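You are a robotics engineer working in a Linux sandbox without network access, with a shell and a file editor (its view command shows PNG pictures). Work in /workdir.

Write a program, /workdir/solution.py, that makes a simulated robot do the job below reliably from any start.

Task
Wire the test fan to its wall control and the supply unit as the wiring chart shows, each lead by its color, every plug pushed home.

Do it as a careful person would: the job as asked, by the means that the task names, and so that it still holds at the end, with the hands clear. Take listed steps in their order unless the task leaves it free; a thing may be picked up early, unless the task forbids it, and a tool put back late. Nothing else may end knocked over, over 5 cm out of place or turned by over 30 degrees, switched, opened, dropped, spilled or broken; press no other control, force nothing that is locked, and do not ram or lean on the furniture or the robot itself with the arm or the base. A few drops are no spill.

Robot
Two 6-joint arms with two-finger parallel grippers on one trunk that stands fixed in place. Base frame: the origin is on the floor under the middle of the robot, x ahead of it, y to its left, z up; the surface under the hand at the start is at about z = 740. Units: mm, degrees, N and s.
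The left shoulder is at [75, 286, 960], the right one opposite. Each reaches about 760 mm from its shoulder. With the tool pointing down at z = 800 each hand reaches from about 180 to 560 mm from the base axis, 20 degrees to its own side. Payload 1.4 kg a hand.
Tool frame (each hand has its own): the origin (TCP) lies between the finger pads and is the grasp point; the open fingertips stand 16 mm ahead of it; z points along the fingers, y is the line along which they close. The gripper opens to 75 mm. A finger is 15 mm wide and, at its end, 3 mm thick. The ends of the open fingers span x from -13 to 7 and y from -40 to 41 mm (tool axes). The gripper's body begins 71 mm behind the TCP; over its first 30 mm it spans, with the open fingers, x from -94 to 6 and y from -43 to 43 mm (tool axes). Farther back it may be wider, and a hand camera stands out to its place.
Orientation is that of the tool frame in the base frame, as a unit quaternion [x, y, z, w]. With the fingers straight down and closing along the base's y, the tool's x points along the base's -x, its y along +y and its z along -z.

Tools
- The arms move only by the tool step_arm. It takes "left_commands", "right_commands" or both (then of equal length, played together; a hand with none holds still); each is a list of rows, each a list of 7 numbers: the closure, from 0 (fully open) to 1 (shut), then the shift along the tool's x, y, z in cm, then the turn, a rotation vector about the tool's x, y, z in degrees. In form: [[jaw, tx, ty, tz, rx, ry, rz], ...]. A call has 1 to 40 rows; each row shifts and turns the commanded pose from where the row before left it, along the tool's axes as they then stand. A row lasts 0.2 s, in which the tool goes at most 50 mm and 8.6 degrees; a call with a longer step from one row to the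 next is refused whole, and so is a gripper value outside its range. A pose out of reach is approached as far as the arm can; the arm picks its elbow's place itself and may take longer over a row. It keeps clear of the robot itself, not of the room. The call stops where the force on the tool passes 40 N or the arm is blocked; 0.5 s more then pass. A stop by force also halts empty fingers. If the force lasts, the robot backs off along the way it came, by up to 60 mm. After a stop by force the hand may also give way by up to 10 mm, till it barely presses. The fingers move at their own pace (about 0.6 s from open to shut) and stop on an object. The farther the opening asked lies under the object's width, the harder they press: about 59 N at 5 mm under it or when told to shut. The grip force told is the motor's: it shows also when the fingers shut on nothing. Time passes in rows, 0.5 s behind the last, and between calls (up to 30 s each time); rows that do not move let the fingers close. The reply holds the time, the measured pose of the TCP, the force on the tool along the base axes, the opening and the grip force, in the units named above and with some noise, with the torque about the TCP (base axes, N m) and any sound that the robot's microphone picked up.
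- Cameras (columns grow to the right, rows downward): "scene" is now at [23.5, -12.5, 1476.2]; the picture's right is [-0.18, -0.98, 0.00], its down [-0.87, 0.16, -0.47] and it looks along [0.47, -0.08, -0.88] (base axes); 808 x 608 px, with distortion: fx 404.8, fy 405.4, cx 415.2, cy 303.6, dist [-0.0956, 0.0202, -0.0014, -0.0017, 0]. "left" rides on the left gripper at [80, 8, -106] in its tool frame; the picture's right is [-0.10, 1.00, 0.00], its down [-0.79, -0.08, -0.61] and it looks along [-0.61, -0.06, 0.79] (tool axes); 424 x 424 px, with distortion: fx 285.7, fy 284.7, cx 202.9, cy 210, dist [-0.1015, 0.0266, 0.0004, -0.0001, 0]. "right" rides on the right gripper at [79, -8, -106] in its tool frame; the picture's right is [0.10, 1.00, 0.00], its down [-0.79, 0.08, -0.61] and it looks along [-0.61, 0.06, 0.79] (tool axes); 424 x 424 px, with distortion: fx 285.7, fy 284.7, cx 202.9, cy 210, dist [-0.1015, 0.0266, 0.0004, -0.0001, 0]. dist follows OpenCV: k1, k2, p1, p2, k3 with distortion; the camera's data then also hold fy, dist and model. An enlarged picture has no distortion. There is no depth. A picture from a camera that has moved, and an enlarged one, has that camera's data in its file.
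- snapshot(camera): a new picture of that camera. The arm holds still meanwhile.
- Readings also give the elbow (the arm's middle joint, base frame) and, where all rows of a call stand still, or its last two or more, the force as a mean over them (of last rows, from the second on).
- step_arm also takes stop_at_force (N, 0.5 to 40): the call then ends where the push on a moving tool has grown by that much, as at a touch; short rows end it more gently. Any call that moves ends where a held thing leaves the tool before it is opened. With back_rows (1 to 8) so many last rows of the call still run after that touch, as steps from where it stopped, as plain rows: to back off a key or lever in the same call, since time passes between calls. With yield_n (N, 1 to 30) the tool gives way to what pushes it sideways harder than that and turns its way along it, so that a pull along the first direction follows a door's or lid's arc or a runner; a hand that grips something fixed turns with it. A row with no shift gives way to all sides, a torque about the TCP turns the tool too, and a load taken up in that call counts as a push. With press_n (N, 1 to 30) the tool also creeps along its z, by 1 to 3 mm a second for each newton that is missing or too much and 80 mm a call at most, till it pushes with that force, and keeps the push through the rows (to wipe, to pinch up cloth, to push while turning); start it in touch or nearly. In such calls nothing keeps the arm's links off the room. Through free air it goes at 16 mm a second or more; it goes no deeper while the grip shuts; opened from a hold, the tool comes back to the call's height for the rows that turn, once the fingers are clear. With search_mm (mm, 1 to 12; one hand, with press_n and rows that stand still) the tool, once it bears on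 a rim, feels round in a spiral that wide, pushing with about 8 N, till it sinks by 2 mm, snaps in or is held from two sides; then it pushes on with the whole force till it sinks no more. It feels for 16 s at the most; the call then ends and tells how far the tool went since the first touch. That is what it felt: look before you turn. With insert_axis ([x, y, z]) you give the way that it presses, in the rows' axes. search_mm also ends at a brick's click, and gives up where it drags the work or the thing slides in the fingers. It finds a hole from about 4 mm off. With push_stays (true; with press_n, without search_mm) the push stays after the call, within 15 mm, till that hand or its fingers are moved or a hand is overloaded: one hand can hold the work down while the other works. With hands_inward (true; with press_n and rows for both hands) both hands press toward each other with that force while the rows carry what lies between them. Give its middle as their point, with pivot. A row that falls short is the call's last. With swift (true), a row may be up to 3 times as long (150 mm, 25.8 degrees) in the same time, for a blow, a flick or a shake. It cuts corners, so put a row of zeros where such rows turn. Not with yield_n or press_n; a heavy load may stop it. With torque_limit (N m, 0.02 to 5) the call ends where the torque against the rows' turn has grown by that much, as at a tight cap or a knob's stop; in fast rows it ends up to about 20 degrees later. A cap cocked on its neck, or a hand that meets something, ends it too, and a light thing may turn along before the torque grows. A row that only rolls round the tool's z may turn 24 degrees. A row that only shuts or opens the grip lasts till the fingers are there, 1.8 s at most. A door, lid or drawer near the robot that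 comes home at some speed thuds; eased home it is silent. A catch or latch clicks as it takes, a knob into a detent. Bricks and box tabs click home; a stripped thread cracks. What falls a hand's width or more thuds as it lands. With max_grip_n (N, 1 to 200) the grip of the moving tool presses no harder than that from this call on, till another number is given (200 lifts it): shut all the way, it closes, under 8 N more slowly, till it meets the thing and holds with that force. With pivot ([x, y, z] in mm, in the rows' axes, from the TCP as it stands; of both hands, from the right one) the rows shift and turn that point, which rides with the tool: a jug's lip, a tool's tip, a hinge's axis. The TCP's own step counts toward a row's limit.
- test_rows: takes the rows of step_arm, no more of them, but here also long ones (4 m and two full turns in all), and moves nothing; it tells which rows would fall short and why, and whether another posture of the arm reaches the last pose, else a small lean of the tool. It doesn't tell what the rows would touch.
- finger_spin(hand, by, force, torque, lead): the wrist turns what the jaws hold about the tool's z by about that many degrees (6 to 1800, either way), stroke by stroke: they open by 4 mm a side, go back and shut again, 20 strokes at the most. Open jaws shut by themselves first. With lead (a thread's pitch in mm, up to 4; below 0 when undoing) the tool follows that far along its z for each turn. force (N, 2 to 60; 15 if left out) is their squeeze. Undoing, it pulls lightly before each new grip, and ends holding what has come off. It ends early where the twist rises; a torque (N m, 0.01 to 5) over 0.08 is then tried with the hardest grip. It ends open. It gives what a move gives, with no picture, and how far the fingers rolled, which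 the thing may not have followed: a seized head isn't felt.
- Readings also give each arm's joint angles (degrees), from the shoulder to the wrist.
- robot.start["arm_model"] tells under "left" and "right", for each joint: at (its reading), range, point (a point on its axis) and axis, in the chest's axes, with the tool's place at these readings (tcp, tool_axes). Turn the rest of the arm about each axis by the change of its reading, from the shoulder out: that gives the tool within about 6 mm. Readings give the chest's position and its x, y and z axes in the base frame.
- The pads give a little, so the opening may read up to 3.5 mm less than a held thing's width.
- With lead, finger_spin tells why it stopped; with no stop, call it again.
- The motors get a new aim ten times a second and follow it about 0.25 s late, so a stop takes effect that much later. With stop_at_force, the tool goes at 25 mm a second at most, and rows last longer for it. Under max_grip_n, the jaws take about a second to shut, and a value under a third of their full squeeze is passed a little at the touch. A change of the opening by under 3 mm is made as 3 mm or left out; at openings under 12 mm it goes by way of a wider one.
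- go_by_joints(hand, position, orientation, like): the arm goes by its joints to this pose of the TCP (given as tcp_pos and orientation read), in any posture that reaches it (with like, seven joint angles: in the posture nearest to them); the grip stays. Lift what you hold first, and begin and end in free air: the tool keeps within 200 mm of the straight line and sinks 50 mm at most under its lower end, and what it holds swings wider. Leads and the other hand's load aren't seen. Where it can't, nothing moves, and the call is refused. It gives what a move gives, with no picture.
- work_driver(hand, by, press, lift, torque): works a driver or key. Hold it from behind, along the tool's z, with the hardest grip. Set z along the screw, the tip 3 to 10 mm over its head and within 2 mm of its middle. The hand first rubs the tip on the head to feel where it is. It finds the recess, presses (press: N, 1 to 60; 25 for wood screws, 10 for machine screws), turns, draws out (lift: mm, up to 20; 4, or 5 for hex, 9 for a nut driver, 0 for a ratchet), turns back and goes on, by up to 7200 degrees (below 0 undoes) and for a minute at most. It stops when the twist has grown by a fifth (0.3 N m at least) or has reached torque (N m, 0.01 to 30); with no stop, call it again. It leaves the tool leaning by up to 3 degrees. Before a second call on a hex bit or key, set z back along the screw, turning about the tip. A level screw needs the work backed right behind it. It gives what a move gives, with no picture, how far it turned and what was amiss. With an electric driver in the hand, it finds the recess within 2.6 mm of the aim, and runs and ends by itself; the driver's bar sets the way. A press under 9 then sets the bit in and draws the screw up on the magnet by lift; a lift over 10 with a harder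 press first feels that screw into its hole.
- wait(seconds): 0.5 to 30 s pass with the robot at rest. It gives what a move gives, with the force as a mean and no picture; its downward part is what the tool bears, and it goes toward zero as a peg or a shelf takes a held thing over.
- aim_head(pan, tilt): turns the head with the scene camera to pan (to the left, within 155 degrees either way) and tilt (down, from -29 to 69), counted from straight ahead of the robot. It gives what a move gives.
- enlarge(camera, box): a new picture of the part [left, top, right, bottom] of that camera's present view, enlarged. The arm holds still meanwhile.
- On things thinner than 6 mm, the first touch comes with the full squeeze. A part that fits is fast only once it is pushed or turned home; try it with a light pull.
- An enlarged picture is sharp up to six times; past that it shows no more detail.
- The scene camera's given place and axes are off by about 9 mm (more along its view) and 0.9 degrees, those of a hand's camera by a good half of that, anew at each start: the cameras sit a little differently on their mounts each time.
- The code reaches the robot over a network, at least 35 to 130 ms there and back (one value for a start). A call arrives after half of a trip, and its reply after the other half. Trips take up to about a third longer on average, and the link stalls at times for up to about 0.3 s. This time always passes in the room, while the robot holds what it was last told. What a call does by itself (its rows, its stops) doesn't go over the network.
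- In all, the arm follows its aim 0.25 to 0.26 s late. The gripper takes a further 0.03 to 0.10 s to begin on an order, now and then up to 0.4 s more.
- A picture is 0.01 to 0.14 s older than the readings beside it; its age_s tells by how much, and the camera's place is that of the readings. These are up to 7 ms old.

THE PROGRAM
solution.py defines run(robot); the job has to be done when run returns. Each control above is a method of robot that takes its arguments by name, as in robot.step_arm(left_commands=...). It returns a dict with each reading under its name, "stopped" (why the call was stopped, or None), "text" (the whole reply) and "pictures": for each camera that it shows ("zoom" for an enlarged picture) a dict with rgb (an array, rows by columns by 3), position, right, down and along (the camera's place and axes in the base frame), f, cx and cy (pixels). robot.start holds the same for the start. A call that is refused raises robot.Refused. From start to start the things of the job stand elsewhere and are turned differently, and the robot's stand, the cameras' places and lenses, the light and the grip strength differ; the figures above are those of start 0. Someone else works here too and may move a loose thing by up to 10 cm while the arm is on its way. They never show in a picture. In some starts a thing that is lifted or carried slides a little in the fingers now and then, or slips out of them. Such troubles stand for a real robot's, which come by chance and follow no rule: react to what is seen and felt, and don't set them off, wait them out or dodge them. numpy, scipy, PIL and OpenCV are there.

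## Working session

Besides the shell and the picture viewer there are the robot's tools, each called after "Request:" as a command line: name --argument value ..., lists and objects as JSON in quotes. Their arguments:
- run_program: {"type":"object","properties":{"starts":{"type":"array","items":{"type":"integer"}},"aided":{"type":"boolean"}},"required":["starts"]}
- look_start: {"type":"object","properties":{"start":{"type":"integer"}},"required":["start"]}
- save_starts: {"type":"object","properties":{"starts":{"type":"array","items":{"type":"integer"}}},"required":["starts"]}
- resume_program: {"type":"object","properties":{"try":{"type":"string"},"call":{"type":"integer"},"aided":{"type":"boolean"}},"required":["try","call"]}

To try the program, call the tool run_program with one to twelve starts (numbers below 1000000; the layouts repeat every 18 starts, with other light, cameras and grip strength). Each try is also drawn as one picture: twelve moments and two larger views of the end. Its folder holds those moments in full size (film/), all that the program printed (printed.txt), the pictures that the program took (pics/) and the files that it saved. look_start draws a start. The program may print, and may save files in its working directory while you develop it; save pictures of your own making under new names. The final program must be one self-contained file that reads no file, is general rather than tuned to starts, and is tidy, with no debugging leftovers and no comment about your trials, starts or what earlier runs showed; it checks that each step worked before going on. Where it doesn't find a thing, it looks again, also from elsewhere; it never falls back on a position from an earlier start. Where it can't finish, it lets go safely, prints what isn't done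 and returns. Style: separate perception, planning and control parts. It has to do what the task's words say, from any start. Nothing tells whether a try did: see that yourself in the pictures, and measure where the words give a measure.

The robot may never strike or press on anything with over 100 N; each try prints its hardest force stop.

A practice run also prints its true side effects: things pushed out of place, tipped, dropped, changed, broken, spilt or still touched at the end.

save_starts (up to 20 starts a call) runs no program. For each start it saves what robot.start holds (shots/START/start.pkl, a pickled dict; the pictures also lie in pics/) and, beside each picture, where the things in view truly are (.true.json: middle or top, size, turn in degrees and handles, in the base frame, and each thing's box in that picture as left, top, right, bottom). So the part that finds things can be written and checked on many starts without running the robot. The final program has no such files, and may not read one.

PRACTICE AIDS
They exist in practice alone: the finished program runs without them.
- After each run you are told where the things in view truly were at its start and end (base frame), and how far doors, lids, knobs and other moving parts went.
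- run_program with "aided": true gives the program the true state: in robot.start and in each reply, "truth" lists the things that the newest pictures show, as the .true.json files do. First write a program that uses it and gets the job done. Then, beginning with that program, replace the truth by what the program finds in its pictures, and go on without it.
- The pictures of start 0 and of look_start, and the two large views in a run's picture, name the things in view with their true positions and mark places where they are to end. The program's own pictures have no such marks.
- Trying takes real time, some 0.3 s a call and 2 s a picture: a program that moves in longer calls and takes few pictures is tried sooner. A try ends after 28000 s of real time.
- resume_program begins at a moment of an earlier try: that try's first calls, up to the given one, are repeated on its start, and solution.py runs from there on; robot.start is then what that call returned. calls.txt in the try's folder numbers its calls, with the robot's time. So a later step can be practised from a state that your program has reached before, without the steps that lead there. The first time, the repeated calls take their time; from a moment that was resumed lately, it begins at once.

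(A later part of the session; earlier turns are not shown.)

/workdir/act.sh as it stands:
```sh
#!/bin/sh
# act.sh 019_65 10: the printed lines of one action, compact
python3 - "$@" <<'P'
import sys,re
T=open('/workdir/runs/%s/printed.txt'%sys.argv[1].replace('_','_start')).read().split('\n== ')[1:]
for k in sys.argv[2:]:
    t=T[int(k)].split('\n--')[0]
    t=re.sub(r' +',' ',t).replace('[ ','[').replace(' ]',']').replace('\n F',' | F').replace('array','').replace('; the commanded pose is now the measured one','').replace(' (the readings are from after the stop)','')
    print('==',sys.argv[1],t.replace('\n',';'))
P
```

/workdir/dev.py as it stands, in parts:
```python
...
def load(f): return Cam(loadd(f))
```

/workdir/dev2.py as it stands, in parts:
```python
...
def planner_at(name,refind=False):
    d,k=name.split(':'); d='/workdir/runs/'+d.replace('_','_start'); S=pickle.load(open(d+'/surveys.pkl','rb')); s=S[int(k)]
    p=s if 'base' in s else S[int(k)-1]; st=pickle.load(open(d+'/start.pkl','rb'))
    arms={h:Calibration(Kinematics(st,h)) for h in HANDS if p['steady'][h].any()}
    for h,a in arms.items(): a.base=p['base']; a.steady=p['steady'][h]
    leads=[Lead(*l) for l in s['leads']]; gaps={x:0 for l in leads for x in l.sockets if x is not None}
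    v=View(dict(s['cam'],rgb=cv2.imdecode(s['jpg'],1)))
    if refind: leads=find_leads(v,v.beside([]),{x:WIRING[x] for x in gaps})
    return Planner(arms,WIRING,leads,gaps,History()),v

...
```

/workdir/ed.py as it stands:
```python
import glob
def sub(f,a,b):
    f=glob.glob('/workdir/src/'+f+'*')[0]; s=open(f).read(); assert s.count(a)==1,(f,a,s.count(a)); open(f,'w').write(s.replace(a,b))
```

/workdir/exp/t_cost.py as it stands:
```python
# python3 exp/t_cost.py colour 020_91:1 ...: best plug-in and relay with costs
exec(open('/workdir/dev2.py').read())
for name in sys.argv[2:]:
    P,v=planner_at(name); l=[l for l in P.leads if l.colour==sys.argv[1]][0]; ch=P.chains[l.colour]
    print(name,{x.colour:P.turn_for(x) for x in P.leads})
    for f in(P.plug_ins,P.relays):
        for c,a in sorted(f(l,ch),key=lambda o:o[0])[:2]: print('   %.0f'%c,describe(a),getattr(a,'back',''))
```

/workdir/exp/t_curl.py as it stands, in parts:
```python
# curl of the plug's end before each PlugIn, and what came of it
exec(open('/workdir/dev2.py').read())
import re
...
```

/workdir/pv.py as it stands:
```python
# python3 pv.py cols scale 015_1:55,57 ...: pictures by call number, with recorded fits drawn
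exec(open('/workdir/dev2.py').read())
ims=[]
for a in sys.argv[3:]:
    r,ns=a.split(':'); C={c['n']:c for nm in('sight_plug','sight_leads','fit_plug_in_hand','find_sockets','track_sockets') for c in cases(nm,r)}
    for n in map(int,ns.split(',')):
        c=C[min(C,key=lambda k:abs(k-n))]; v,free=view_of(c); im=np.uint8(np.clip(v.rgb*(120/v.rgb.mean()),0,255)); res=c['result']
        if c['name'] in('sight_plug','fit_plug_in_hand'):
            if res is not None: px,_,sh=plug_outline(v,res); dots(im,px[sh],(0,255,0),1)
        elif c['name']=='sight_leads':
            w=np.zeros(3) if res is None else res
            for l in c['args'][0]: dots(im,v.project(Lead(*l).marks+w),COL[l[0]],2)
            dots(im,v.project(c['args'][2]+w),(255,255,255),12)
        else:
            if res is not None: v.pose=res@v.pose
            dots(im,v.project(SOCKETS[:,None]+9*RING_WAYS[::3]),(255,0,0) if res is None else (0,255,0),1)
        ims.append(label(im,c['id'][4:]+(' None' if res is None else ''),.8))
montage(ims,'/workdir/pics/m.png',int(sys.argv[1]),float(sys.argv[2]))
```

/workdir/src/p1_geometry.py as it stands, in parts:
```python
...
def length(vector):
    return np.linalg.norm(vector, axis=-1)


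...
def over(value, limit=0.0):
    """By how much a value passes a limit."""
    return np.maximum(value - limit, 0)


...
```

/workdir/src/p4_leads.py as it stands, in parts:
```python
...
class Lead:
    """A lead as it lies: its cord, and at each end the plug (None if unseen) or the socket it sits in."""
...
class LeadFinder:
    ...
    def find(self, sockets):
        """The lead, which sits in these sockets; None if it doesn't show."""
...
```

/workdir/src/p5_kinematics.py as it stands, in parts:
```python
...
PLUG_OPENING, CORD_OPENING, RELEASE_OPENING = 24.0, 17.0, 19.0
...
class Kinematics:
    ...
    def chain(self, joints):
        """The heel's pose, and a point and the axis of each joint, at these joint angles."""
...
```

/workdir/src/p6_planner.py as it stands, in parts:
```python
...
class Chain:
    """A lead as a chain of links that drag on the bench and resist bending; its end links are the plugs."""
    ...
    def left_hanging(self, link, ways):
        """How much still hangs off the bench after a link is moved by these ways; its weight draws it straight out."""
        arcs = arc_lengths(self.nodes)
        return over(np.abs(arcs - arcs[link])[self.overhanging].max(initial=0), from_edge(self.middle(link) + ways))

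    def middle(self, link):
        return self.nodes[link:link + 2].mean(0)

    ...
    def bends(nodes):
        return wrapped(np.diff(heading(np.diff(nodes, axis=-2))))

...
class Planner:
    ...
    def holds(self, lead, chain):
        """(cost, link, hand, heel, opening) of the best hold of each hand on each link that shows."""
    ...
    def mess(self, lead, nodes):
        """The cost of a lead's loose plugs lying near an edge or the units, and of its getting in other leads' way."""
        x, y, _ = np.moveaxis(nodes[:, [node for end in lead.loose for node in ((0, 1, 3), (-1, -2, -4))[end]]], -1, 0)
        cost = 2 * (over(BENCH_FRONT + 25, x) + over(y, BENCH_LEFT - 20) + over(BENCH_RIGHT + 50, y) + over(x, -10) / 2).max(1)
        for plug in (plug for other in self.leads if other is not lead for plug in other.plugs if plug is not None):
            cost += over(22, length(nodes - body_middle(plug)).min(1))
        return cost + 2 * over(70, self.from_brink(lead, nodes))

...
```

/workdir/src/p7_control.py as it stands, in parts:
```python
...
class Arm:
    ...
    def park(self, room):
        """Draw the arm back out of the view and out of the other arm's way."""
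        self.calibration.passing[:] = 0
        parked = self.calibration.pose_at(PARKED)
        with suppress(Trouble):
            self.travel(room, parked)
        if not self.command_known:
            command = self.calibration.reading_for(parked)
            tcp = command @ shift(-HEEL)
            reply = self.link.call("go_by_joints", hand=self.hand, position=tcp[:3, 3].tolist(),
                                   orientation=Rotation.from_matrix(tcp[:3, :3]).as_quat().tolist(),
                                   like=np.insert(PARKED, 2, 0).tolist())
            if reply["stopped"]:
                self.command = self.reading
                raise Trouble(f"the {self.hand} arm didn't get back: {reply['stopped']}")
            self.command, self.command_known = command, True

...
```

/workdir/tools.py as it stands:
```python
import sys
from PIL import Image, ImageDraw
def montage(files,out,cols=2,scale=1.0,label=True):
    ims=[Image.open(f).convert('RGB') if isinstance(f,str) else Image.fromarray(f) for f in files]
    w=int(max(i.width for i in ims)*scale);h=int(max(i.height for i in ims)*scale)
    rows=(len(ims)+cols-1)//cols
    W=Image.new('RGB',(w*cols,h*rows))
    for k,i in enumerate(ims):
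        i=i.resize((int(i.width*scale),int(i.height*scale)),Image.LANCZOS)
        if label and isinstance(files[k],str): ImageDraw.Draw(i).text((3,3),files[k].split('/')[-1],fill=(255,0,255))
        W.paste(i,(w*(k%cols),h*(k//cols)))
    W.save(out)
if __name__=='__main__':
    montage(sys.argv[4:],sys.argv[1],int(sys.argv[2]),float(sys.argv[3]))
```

View /workdir/pics/m.png

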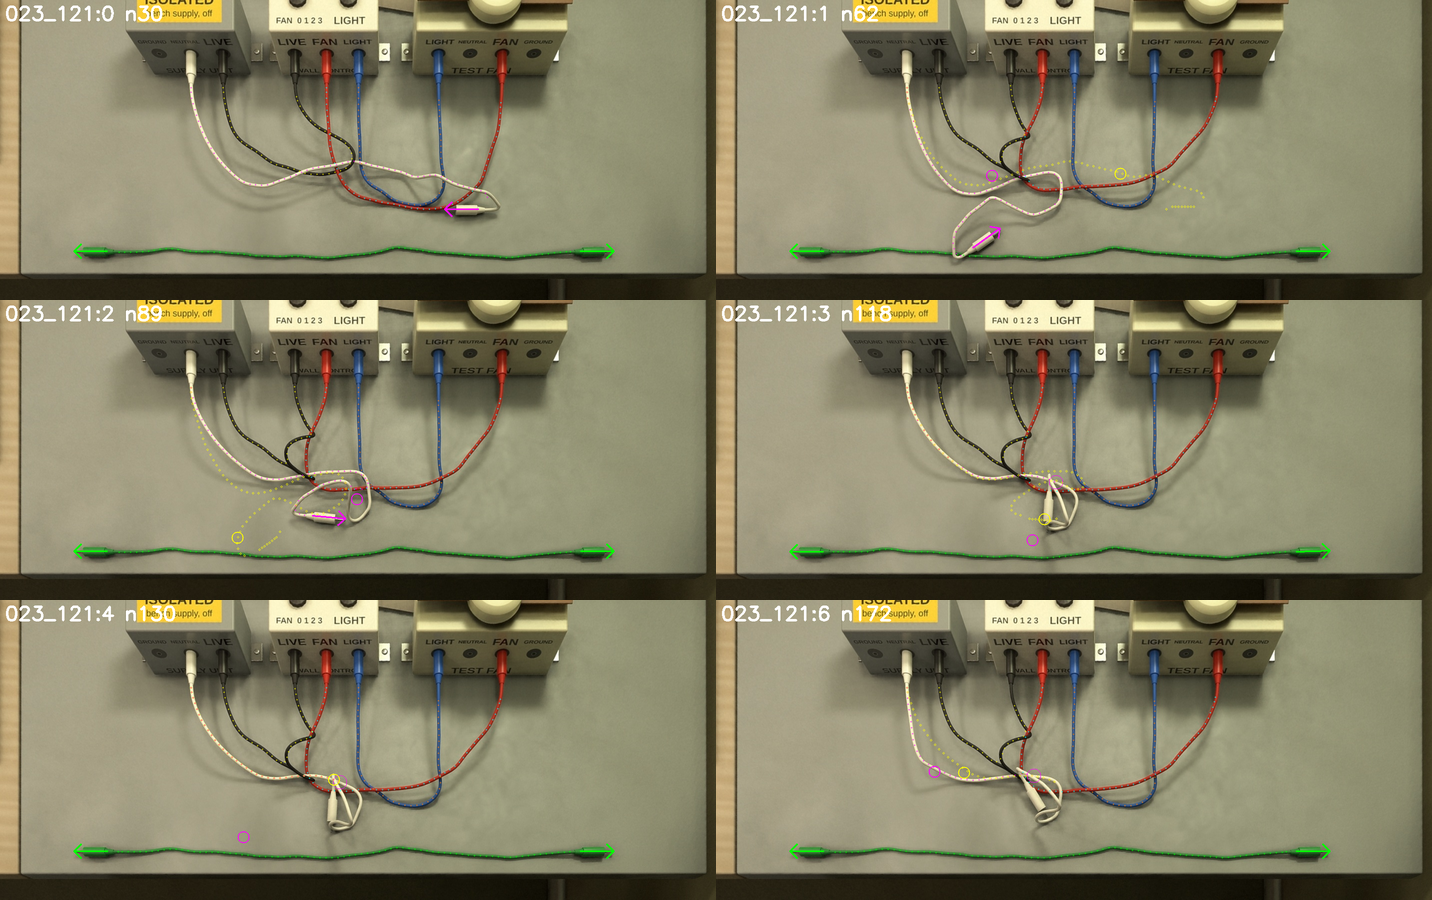

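```bash
cd /workdir; sed -n 140,200p src/p6_planner.py | grep -n -A4 "def bends"; cat > exp/t_crumple.py <<'EOF'
exec(open('/workdir/dev2.py').read())
R=[]
for d in sorted(glob.glob('/workdir/runs/02[0-3]_*')):
    S=pickle.load(open(d+'/surveys.pkl','rb'))
    for k,s in enumerate(S):
        if not s.get('action'): continue
        for l in s['leads']:
            if l[0]==s['action'][1]['colour']:
                b=Chain.bends(Chain(Lead(*l)).nodes); R.append((length(over(abs(b),20)),length(b),abs(b).max(),os.path.basename(d).replace('start','')+':%d'%k,l[0],s['action'][0]))
print(len(R),np.percentile([r[:3] for r in R],[50,75,90],axis=0))
for r in [r for r in sorted(R,reverse=True) if not r[3].startswith('021_121:') or int(r[3][8:])<14][:30]: print('%.0f %.0f %.0f %s %s %s'%r)
EOF
python3 exp/t_crumple.py
```

```text
30:    def bends(nodes):
31-        return wrapped(np.diff(heading(np.diff(nodes, axis=-2))))
32-
33-    @staticmethod
34-    def curl(nodes, end):
442 [[  0.95  40.3   20.95]
 [ 17.33  63.17  35.94]
 [ 70.21 110.72  76.45]]
236 278 159 020_88:5 black Relay
201 242 155 021_114:5 black Relay
135 183 107 020_109:28 black PlugIn
127 175 113 023_121:2 white Relay
124 171 118 020_109:27 black PlugIn
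122 148 141 020_88:2 blue PlugIn
121 153 141 023_121:0 white Relay
115 149 134 021_121:12 white PlugIn
110 145 128 021_121:11 white PlugIn
103 136 113 020_78:7 black PlugIn
99 129 118 020_81:12 red Relay
98 160 91 023_121:1 white Relay
94 138 89 020_109:26 black Relay
94 126 104 021_125:11 red Relay
92 127 110 020_75:5 black PlugIn
91 135 78 020_91:15 blue PlugIn
91 133 102 021_119:5 black Relay
83 127 84 020_109:19 black PlugIn
83 126 83 020_109:20 black PlugIn
79 123 78 020_109:18 black PlugIn
79 128 92 021_121:13 white PlugIn
77 111 92 021_125:12 red PlugIn
76 111 86 020_91:12 blue Relay
76 125 77 021_116:10 black Relay
75 111 75 020_91:13 blue Relay
72 119 71 020_81:10 red Relay
72 109 77 020_91:14 blue Relay
71 97 89 021_117:10 red Relay
70 111 88 021_117:12 red Relay
70 118 65 020_81:11 red Relay
```

```bash
cd /workdir && cat > /tmp/e.py <<'EOF'
import sys; sys.path.insert(0,'/workdir')
from ed import sub
sub('p6','''    @staticmethod
    def curl(nodes, end):''','''    @staticmethod
    def kinks(nodes):
        """How sharply the cord is bent; such bends stay till it is pulled straight."""
        return length(over(np.abs(Chain.bends(nodes)), 25))

    @staticmethod
    def curl(nodes, end):''')
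sub('p6','''        halves = [[hold for hold in holds if (2 * hold[1] < len(chain.nodes) - 1) == half][:4] for half in (True, False)]
        for cost, link, hand, heel, opening in halves[0] + halves[1]:
            pivot = chain.middle(link)
''','''        count = Counter()
        for cost, link, hand, heel, opening in sorted(self.holds(lead, chain), key=lambda hold: hold[0]):
            pivot, half = chain.middle(link), 2 * link < len(chain.nodes) - 1
            count[half] += 1
            if count[half] > 4 and opening != PLUG_OPENING:
                continue
''')
sub('p6','''        holds = sorted(self.holds(lead, chain), key=lambda hold: hold[0])
''','')
sub('p6','''                costs = cost + np.min(afters, 0) + self.mess(lead, nodes) + length(ways) / 12
                costs += length(Chain.bends(nodes) - Chain.bends(chain.nodes)) / 2 + 2 * chain.left_hanging(link, ways)
''','''                costs = cost + np.min(afters, 0) + self.mess(lead, nodes) + length(ways) / 12 + 2 * chain.left_hanging(link, ways)
                costs += length(Chain.bends(nodes) - Chain.bends(chain.nodes)) / 2 + Chain.kinks(nodes) - Chain.kinks(chain.nodes)
''')
EOF
python3 /tmp/e.py; python3 exp/t_cost.py white 023_121:0 023_121:1 023_121:2 021_121:13 021_121:10 021_121:9;  python3 exp/v_plan.py 023_121:0 023_121:1 021_121:13 021_121:10
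```

```text
023_121:0 {'red': np.int64(2), 'green': np.int64(4), 'blue': np.int64(0), 'white': np.int64(3), 'black': np.int64(1)}
   726 PlugIn right white ->7 roll -30 from [-181. -377.] 90 30
   727 PlugIn right white ->7 roll -40 from [-181. -377.] 90 30
   326 Relay right white at [-181. -397.] op 24 lean [-29. -16.] by [ 100. -111.] yaw -125 
   342 Relay right white at [-181. -397.] op 24 lean [-29. -16.] by [  75. -111.] yaw -125 
023_121:1 {'red': np.int64(2), 'green': np.int64(4), 'blue': np.int64(0), 'white': np.int64(3), 'black': np.int64(1)}
   477 Relay right white at [-221. -131.] op 24 lean [-30.   8.] by [  10. -161.] yaw -50 
   524 Relay right white at [-221. -131.] op 24 lean [-30.   8.] by [  18. -162.] yaw -25 
023_121:2 {'red': np.int64(2), 'green': np.int64(4), 'blue': np.int64(0), 'white': np.int64(3), 'black': np.int64(1)}
   70 Relay right white at [-192. -208.] op 24 lean [0. 0.] by [-28.  16.] yaw -125 
   106 Relay right white at [-192. -208.] op 24 lean [0. 0.] by [-28. -24.] yaw -125 
021_121:13 {'red': np.int64(2), 'green': np.int64(4), 'blue': np.int64(0), 'white': np.int64(3), 'black': np.int64(1)}
   839 PlugIn right white ->7 roll -30 from [ -77. -384.] 70 0
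   841 PlugIn right white ->7 roll -40 from [ -77. -384.] 70 0
   308 Relay right white at [ -83. -403.] op 24 lean [-14. -16.] by [-125.  160.] yaw -0 
   362 Relay right white at [ -83. -403.] op 24 lean [-14. -16.] by [-105.  156.] yaw 50 
021_121:10 {'red': np.int64(2), 'green': np.int64(4), 'blue': np.int64(0), 'white': np.int64(3), 'black': np.int64(1)}
   54 Relay left white at [-211. -319.] op 17 lean [0. 6.] by [  54. -117.] yaw -75 
   82 Relay left white at [-211. -319.] op 17 lean [0. 6.] by [  56. -118.] yaw -100 
021_121:9 {'red': np.int64(2), 'green': np.int64(4), 'blue': np.int64(0), 'white': np.int64(3), 'black': np.int64(1)}
   114 PlugIn left white ->7 roll 0 from [ -82. -389.] -56 0
   116 PlugIn left white ->7 roll -10 from [ -82. -389.] -56 0
   20 Relay right white at [-131. -308.] op 17 lean [0. 0.] by [-54. -81.] yaw -50 
   20 Relay right white at [-131. -308.] op 17 lean [0. 0.] by [-77. -41.] yaw -25 
023_121:0 0.3s ['Relay right white at [-181. -397.] op 24 lean [-29. -16.] by [ 100. -109.] yaw -125', 'Relay right white at [-181. -397.] op 24 lean [-29. -16.] by [  75. -109.] yaw -125']
023_121:1 0.3s ['Relay right white at [-221. -131.] op 24 lean [-30.   8.] by [  10. -161.] yaw -50', 'Relay right white at [-221. -131.] op 24 lean [-30.   8.] by [  18. -162.] yaw -25']
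021_121:13 0.3s ['Relay left white at [ -80. -393.] op 24 lean [-30.   0.] by [-133.  159.] yaw 25', 'Relay right white at [ -83. -403.] op 24 lean [-14. -16.] by [-125.  160.] yaw -0']
021_121:10 0.5s ['Relay left white at [-211. -319.] op 17 lean [0. 6.] by [  54. -117.] yaw -75', 'Relay left white at [-211. -319.] op 17 lean [0. 6.] by [  56. -118.] yaw -100']
```

View /workdir/pics/m.png

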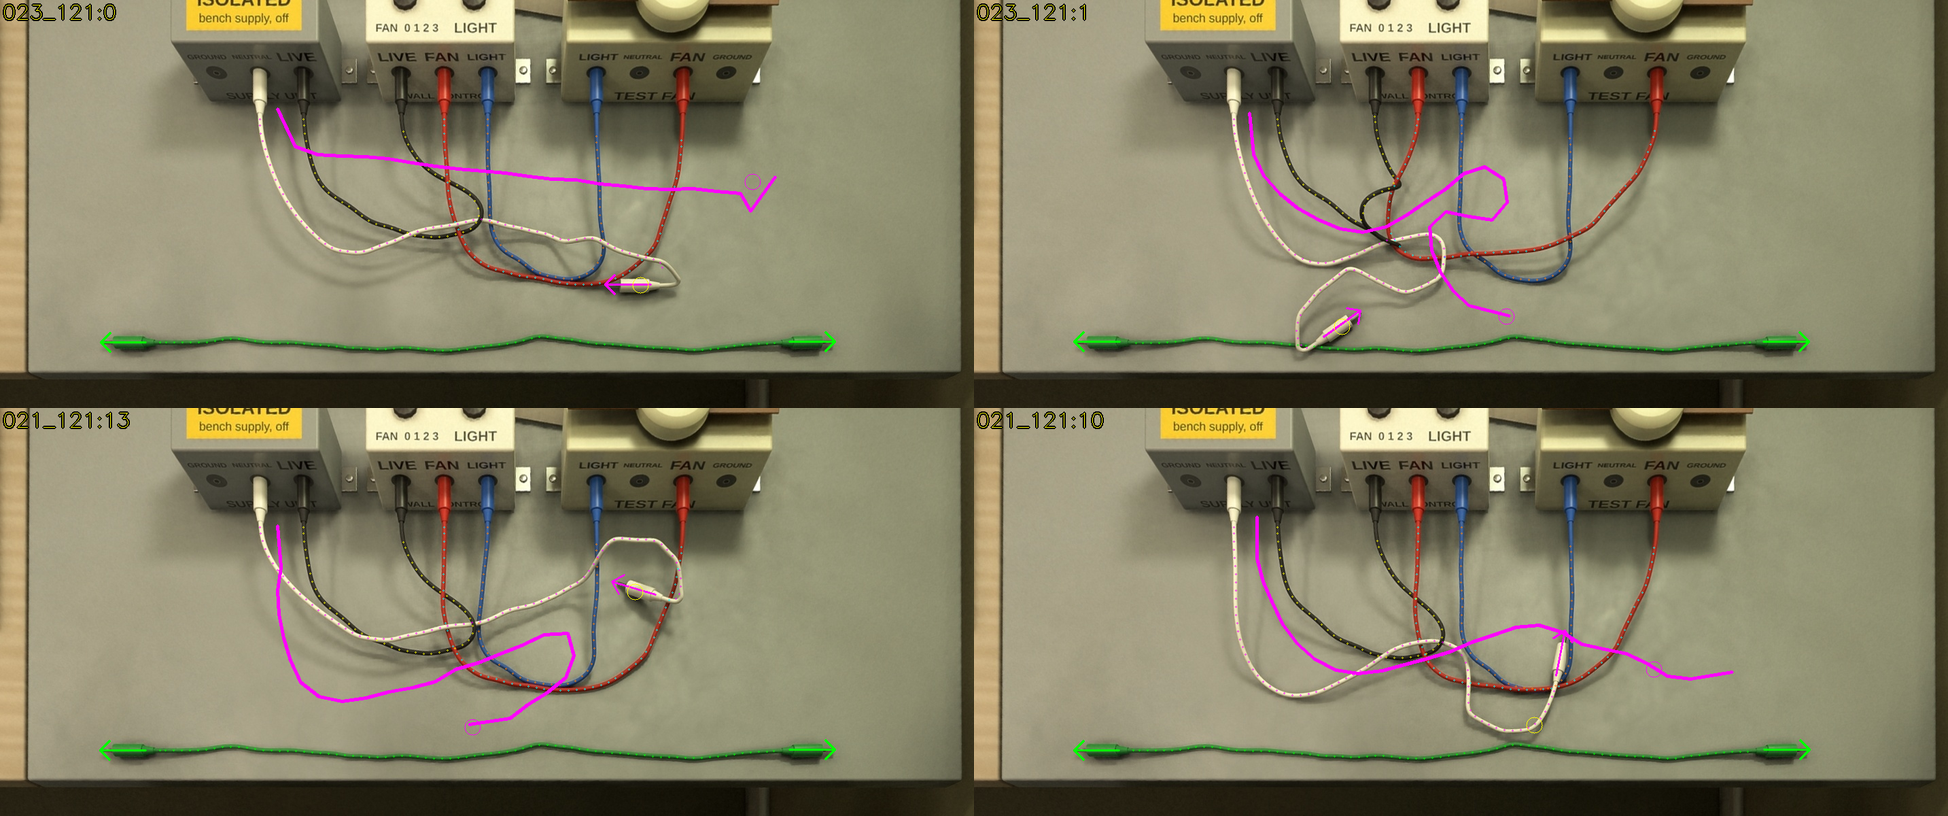

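```bash
cd /workdir; ./act.sh 021_123 8; ./act.sh 021_115 2;  ./act.sh 021_119 10 | cut -c1-2200;  ./act.sh 021_123 13 | cut -c1-2400; ./act.sh 021_125 13 | cut -c1-2200
```

```text
== 021_123 382 t439 Relay right red at [-58. -331.] op 17 lean [0. -6.] by [-75. -160.] yaw 0; 385 sight_leads [1.5 -4.5 0.]; 387 sight_leads [0.5 -3. 0.]; 394 touch z 0.5 lag -6.2; width 2.0; 395 learn 12 [0.3 9.2 1.5] [0. 0. 0.];With the red lead: the right arm didn't get there: out of reach.;While parking: the right arm didn't get back: stopped (right hand): the force on the tool passed its limit at 41 N.; gaps - - -2.0 -2.0 - -1.5 -1.5 - - -
== 021_115 149 t167 Relay right black at [-86. -316.] op 17 lean [0. 0.] by [-126. 81.] yaw -25; 152 sight_leads [-4.5 -3. 0.]; 154 sight_leads [0.5 2.5 0.]; 161 touch z -0.9 lag -6.8; width 2.0; 162 learn 12 [6.3 -0.8 0.9] [0. 0. 0.];With the black lead: the right arm didn't get there: out of reach.; gaps - - - - - -2.0 -1.5 - - -
== 021_119 525 t547 PlugIn left white ->7 roll -40 from [-178. -552.] -89; 528 sight (([1.8, -9.7, 0.]), ([0., 0., 1.])); 530 sight (([0.3, -14.4, 0.]), ([0., 0., -2.])); 534 touch z 5.5 lag -11.2; 535 in hand [-1.6 -0.2 -0.1] [-0. 1.4 0.3]; width 10.2; 536 learn 4 [-1.7 3.5 -5.7] [0. 0. 0.]; 539 learn 0.5 [0.4 -1.3 1.6] [0. -0.3 -0.3]; 540 in hand [-1.4 0.1 0.1] [0. 2.1 -0.5]; 542 in hand [4. 0.3 0.9] [-0. 7.7 -2.1]; 543 d -15.2 [1.5 -4.3] rear [3. 1.8] lag 6; 545 d -9.3 [-2.5 -0.5] rear [-1.2 4.4] lag 4; 547 d -5.4 [0.2 0.2] rear [1.3 4.6] lag 4; 549 d -3.8 [-0.4 -0.3] rear [0.6 3.9] lag 4; 551 d -2.0 [-0.6 0.2] rear [0.3 4.1] lag 4; 553 d 0.1 [0.2 -0.4] rear [1. 3.2] lag 4; 555 d 3.0 [1. 0.4] rear [1.8 3.7] lag 4; 557 d 4.9 [0.4 0.2] rear [1.1 3.2] lag 4; 559 d 5.8 [-0.2 -0.8] rear [0.4 2.2] lag 5; 561 d 6.9 [-0.7 -1.6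] rear [0. 1.4] lag 6; 563 d 6.9 [-0.7 -1.6] rear [0. 1.4] lag 7 | F [9. 0. 0.] ; 565 d 6.6 [-0.4 -0.2] rear [-0.7 -0.8] lag 55 | F [12. 0.1 0.2] ; 567 d 7.1 [-0.4 -0.] rear [-0.7 -0.7] lag 76 | F [15. 0.3 0.3] ; 569 d 9.9 [-0.2 2.1] rear [-0.6 0.6] lag 90 | F [18. 0.3 0.2] ; 571 d 10.0 [-0.2 2.1] rear [-0.7 0.6] lag 106 | F [20. 0.5 0.1] ; 573 d 10.1 [-0.2 2.1] rear [-0.7 0.7] lag 115 | F [22. 0.6 0.] ; 575 d 10.3 [-0.2 2.1] rear [-0.7 0.8] lag 123 | F [24. 0.7 -0.1] ; 577 d 10.5 [-0.1 2.2] rear [-0.8 0.8] lag 130 | F [26. 0.9 -0.3] ; 579 d 10.7 [-0.1 2.2] rear [-0.7 0.8] lag 137;At socket 8: the left arm didn't get there: stopped in row 2 (left hand): the force on the tool passed its limit at 40 N.; 583 d 8.0 [1.6 3.2] rear [1. 3.] lag -0; LEFT 7 NOT snapped 7.2; gaps - - -2.0 -2.0 -1.0 -2.0 -2.0 7.5 -2.0 -
== 021_123 637 t706 PlugIn left white ->7 roll -30 from [-162. -473.] -59; 640 sight (([9. , -16.4, 0.]), ([0., 0., 2.])); 642 sight (([-1.1, 0.8, 0.]), ([0., 0., -1.])); 648 touch z 6.4 lag -12.2; 649 in hand [-17.8 1.5 0.3] [-0. 3.5 -0.4]; 657 touch z 6.3 lag -7.7; 658 in hand [-7.9 0. 0.2] [0. 3. -0.7]; 667 touch z 6.7 lag -6.8; 668 in hand [-6.4 -0.5 0.2] [-0. 2.4 -0.4]; 675 touch z 6.0 lag -7.2; 676 in hand [-3. -0.6 0.1] [-0. 3. -0.6]; width 10.6; 677 learn 4 [0.6 7.2 -6.5] [0. 0. 0.]; 680 learn 0.5 [-1.2 -3. 3.] [-0.3 -1.2 -0.3]; 681 in hand [-3. 0.1 0.7] [-0. 6. -0.]; 683 in hand [-1.9 0.7 0.7] [0. 6.9 -1.8]; 684 d -13.9 [0.2 -0.6] rear [2. 1.9] lag 1; 686 d -10.0 [-1. -0.3] rear [0.6 1.5] lag 1; 688 d -5.6 [-0.7 -0.2] rear [0.7 1.] lag 1; 690 d -3.7 [-0.4 -0.] rear [1. 0.9] lag 0; 692 d -1.3 [0.4 0.1] rear [1.5 0.6] lag 0; 694 d 1.5 [-0.1 -0.4] rear [1. -0.2] lag -0; 696 d 2.5 [-0.1 -0.5] rear [0.9 -0.4] lag 1; 698 d 3.2 [-0.2 -0.6] rear [0.9 -0.4] lag 2; 700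 d 3.7 [-0.2 -0.6] rear [0.9 -0.3] lag 3; 702 d 3.9 [-0.2 -0.6] rear [0.8 -0.1] lag 5 | F [9. 0. 0.] ; 704 d 7.5 [0.1 -0.] rear [-0.1 -0.7] lag 53 | F [12. 0. 0.] ; 706 d 7.7 [0.1 0.1] rear [-0.2 -0.4] lag 74 | F [15. 0. 0.] ; 708 d 7.8 [0.1 0.2] rear [-0.3 -0.2] lag 91 | F [18. 0. 0.] ; 710 d 8.0 [0.2 0.2] rear [-0.2 -0.2] lag 106 | F [20. 0. 0.] ; 712 d 8.0 [0.2 0.2] rear [-0.2 -0.1] lag 116 | F [22. 0. 0.] ; 714 d 8.1 [0.2 0.2] rear [-0.1 -0.1] lag 125 | F [24. 0. 0.] ; 716 d 8.1 [0.2 0.3] rear [-0.2 -0.1] lag 134;At socket 8: the left arm didn't get there: stopped in row 2 (left hand): the force on the tool passed its limit at 40 N.; 720 track_sockets None; 720 d -2.9 [-7.4 -6.] rear [-6.4 -3.1] lag 0; LEFT 7 NOT snapped -3.1; gaps - -2.0 -2.0 -2.0 -2.0 -2.0 -1.5 8.0 -2.0 -
== 021_125 626 t664 PlugIn right white ->7 roll -40 from [-174. -488.] -74; 629 sight (([-0.6, -0.8, 0.]), ([0., 0., -2.])); 631 sight (([-0. , -2.4, 0.]), ([0., 0., 0.])); 636 touch z -0.5 lag -7.7; 637 in hand [3.8 0.8 0.1] [0. 0.4 -0.4]; 642 touch z -0.2 lag -6.3; 643 in hand [-0.4 -2.6 0.1] [-0. 0.6 -0.2]; width 10.9; 644 learn 4 [0.9 4.3 0.4] [0. 0. 0.]; 647 learn 0.5 [0.7 -0.9 0.6] [-0.1 -0.3 -0.1]; 648 in hand [-0.9 0.1 0.3] [0. 1.2 0.3]; 650 in hand [3. 0.2 0.5] [0. 3.7 0.7]; 651 d -12.3 [-0.4 1.2] rear [-1.2 4.9] lag 2; 653 d -9.4 [0.2 1.] rear [-0.5 4.2] lag 3; 655 d -5.3 [-0.4 -0.1] rear [-1. 2.5] lag 2; 657 d -3.4 [0.1 -0.9] rear [-0.4 1.4] lag 2; 659 d -1.0 [0.1 0.1] rear [-0.3 1.9] lag 2; 661 d 2.3 [-0. 0.8] rear [-0.1 1.9] lag 2; 663 d 3.6 [0.3 -0.7] rear [0.2 0.3] lag 2; 665 d 6.2 [0.4 0.] rear [0.4 0.5] lag 2; 667 d 7.9 [-0.4 -0.1] rear [-0.3 0.2] lag 3; 669 d 9.4 [0.1 -0.6] rear [0.2 -0.5] lag 3; 671 d 9.7 [0.1 -0.5] rear [-0. -0.4] lag 4; 673 d 10.8 [0.1 -0.4] rear [-0.1 -0.4] lag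 6 | F [9. 0. 0.] ; 675 d 7.7 [-0.1 0.6] rear [0.1 -0.5] lag 39 | F [12. 0. 0.] ; 677 d 8.2 [-0.2 0.7] rear [-0.1 -0.2] lag 55 | F [15. 0. 0.] ; 679 d 8.5 [-0.1 0.8] rear [-0.2 -0.2] lag 67 | F [18. 0. 0.] ; 681 d 9.4 [-0.2 1.] rear [-0.2 -0.2] lag 78 | F [20. 0. 0.] ; 683 d 9.7 [-0.3 1.1] rear [-0.3 -0.1] lag 85 | F [22. 0. 0.] ; 685 d 10.0 [-0.3 1.2] rear [-0.2 -0.2] lag 93 | F [24. 0. 0.] ; 687 d 10.0 [-0.2 1.2] rear [-0.1 -0.2] lag 99 | F [26. 0. 0.] ; 689 d 10.1 [-0.3 1.3] rear [-0.1 -0.2] lag 105 | F [28. 0. 0.] ; 691 d 10.2 [-0.2 1.3] rear [-0.2 -0.1] lag 111;At socket 8: the right arm didn't get there: stopped in row 2 (right hand): the force on the tool passed its limit at 40 N.; 695 d 9.8 [-0.2 1.4] rear [-0.4 0.5] lag -0; LEFT 7 NOT snapped 9.8; gaps - - -2.0 -2.0 -1.5 -2.0 -2.0 5.0 -2.0 -
```

```bash
cd /workdir && cat exp/t_reach.py; python3 exp/t_reach.py 020 | cut -c1-330; python3 exp/t_reach.py 021 | cut -c1-330
```

```text
# python3 exp/t_reach.py RUN: what was out of reach
exec(open('/workdir/dev2.py').read())
for d in sorted(glob.glob('/workdir/runs/%s*'%sys.argv[1].replace('_','_start')),key=lambda d:int(d.split('start')[1])):
    L=pickle.load(open(d+'/log.pkl','rb')); P=open(d+'/printed.txt').read().split('\n'); base=pickle.load(open(d+'/surveys.pkl','rb'))[0]['base']
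    for i,(n,k,r,_) in enumerate(L):
        if r and n=='step_arm' and 'out of reach' in r['text']:
            h='left' if 'left_commands' in k else 'right'
            act=[l for l in P if l.startswith('==') and int(l.split()[1])<=i][-1]
            t=[l for l in r['text'].split('\n') if 'out of reach' in l][0]
            print(os.path.basename(d)[-2:],i,act[3:],'rows',len(k[h+'_commands']),moved(base,r[h+'_tcp_pos']).round(),np.round(r[h+'_joint angles']),'\n     ',t[t.index('out of reach')-20:][:200].replace('out of reach, approached as far as the arm can',''))
94 563 544 t541 Relay right white at [-171. -327.] op 17 lean [0. 0.] by [-72.   0.] yaw 50 rows 6 [-223. -300.   30.] [ 39.  14.   0. 152.   4. 110. -45.] 
       degrees)
09 1288 1252 t1310 PlugIn right black ->2 roll 0 from [-153. -183.] 70 rows 5 [-51. -68.  69.] [ 52.  76.   0.  22.  64. 115.  49.] 
       degrees)
12 495 477 t495 Relay right white at [-172. -331.] op 17 lean [0. 0.] by [-72.   0.] yaw 50 rows 8 [-217. -304.   31.] [ 38.  14.   0. 153.   3. 109. -48.] 
       degrees)
15 168 149 t167 Relay right black at [ -86. -316.] op 17 lean [0. 0.] by [-126.   81.] yaw -25 rows 6 [-191. -223.   26.] [ 52.  33.   0. 114.  21. 101.   7.] 
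       degrees)
23 400 382 t439 Relay right red at [ -58. -331.] op 17 lean [ 0. -6.] by [ -75. -160.] yaw 0 rows 11 [-108. -463.   45.] [  -4.   14.    0.  151.  -11.   65. -122.] 
       degrees)
```

```bash
cd /workdir && python3 - <<'EOF'
exec(open('/workdir/dev2.py').read())
for d,rng in(('021_start123',range(396,410)),('021_start115',range(164,170)),('020_start94',range(560,565))):
    L=pickle.load(open('runs/'+d+'/log.pkl','rb')); print(d)
    for i in rng:
        n,k,r,_=L[i]
        if n in('step_arm','go_by_joints'):
            t=r['text']; j=t.find('out of reach')
            print(i,n,len(k.get('right_commands',[])),np.round(r['right_tcp_pos']),np.round(r['right_joint angles']),np.round(r['right_contact_force']),r['right_width'],r['stopped'],t[max(0,j-150):j+200].replace('\n',' ') if j>=0 else '')
EOF
python3 -c "
import pickle;print(pickle.load(open('/workdir/runs/021_start123/start.pkl','rb'))['arm_model']['right']['range'])"; python3 pv.py 4 0.8 021_119:535,540,542,571 021_123:649,676,683,708 021_125:643,648,650,683
```

```text
021_start123
396 step_arm 16 [ 385. -263.  830.] [   8.    6.    0.  138.   18.   78. -105.] [3. 9. 0.] 1.8 None 
397 step_arm 4 [ 394. -267.  789.] [   7.   15.    0.  139.    8.   79. -105.] [2. 7. 2.] 1.8 None 
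398 step_arm 1 [ 396. -267.  782.] [   7.   17.    0.  139.    6.   79. -105.] [3. 7. 2.] 1.8 None 
399 step_arm 12 [ 395. -277.  784.] [   2.   15.    0.  146.   -4.   72. -114.] [ 5. 13.  4.] 1.8 None 
400 step_arm 11 [ 388. -284.  785.] [  -4.   14.    0.  151.  -11.   65. -122.] [10. 22.  3.] 1.8 None t_width: 1.8 right_grip_force: 50.1 right_joint angles: [-3.9, 14.5, 0.0, 151.4, -10.9, 64.6, -121.7] right_elbow: [146.2, -306.2, 1216.1] right hand out of reach, approached as far as the arm can: row 11 (row 11: joint 6 at its end (1 is at the shoulder); short by 5.0 mm and 0.0 degrees) right joints allow a turn about the tool's z of: [250.0, 0.0
401 step_arm 2 [ 387. -284.  784.] [  -4.   14.    0.  152.  -11.   64. -122.] [ 9. 20.  4.] 6.4 None 
402 step_arm 2 [ 388. -284.  785.] [  -4.   14.    0.  152.  -11.   64. -122.] [ 8. 22.  3.] 7.5 None 
403 step_arm 4 [ 378. -274.  825.] [  -1.    3.    0.  147.    8.   67. -117.] [12. 15. -6.] 8.1 None 
404 step_arm 20 [ 384. -228.  891.] [  5.  -8.   0. 143.  12.  60. -87.] [ 4.  5. -5.] 8.6 stopped in row 7 (right hand): the force on the tool passed its limit at 42 N (the readings are from after the stop); the commanded pose is now the measured one 
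405 go_by_joints 0 [ 393. -233.  912.] [  5.  -9.   0. 137.  16.  62. -71.] [ 4. -1.  0.] 12.3 stopped (right hand): the force on the tool passed its limit at 41 N (the readings are from after the stop); the commanded pose is now the measured one 
406 step_arm 2 [ 391. -233.  910.] [  5.  -9.   0. 137.  17.  62. -71.] [-2. -0. -1.] 19.4 None 
407 step_arm 15 [ 380. -294. 1204.] [  1. -32.   0. 105.  32.  90.  -1.] [ 1.  0. -1.] 19.4 None 
408 go_by_joints 0 [ 379. -299. 1206.] [  0. -32.   0. 105.  32.  90.  -0.] [-2.  3. -4.] 19.4 None 
021_start115
164 step_arm 4 [308. -41. 775.] [ 48.  36.   0. 105.  32.  94.   2.] [ 5. -2.  3.] 2.0 None 
165 step_arm 1 [309. -40. 767.] [ 48.  37.   0. 106.  30.  94.   2.] [ 4. -2.  3.] 1.8 None 
166 step_arm 7 [305. -38. 764.] [ 49.  36.   0. 110.  26.  97.   4.] [10. -3.  2.] 1.8 None 
167 step_arm 7 [301. -38. 766.] [ 52.  33.   0. 114.  21. 101.   7.] [16. -5.  2.] 1.8 None 
168 step_arm 6 [301. -38. 766.] [ 52.  33.   0. 114.  21. 101.   7.] [14. -4.  2.] 1.8 None ight_width: 1.8 right_grip_force: 58.9 right_joint angles: [51.6, 33.4, 0.0, 113.5, 21.4, 100.6, 6.8] right_elbow: [163.1, -169.9, 1180.1] right hand out of reach, approached as far as the arm can: row 1 (row 1: the arm would meet the robot's body; short by 4.0 mm and 0.0 degrees) right joints allow a turn about the tool's z of: [0.0, -50.0] chest 
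169 step_arm 2 [304. -41. 766.] [ 52.  33.   0. 114.  21. 103.   7.] [14. -6.  2.] 15.2 None 
020_start94
560 step_arm 1 [ 287. -245.  772.] [ 29.  15.   0. 145.  15.  99. -55.] [ 4. -4.  5.] 2.0 None 
561 step_arm 8 [ 282. -241.  769.] [ 34.  15.   0. 149.   9. 104. -50.] [ 11. -10.   3.] 2.0 None 
562 step_arm 7 [ 276. -238.  770.] [ 39.  14.   0. 152.   4. 110. -45.] [ 18. -14.   2.] 1.7 None 
563 step_arm 6 [ 276. -238.  770.] [ 39.  14.   0. 152.   4. 110. -45.] [ 17. -14.   5.] 1.7 None ght_width: 1.7 right_grip_force: 56.8 right_joint angles: [38.9, 14.4, 0.0, 151.9, 4.3, 110.3, -45.1] right_elbow: [127.2, -246.0, 1216.0] right hand out of reach, approached as far as the arm can: row 1 (row 1: the arm would meet the robot's body; short by 3.0 mm and 0.0 degrees) right joints allow a turn about the tool's z of: [10.0, 0.0] chest p
564 step_arm 2 [ 278. -239.  772.] [ 39.  14.   0. 152.   4. 111. -46.] [ 17. -15.   4.] 15.1 None 
[[-148.0, 173.0], [-88.0, 118.0], [0.0, 0.0], [2.0, 175.0], [-88.0, 88.0], [2.0, 178.0], [-118.0, 118.0]]
```

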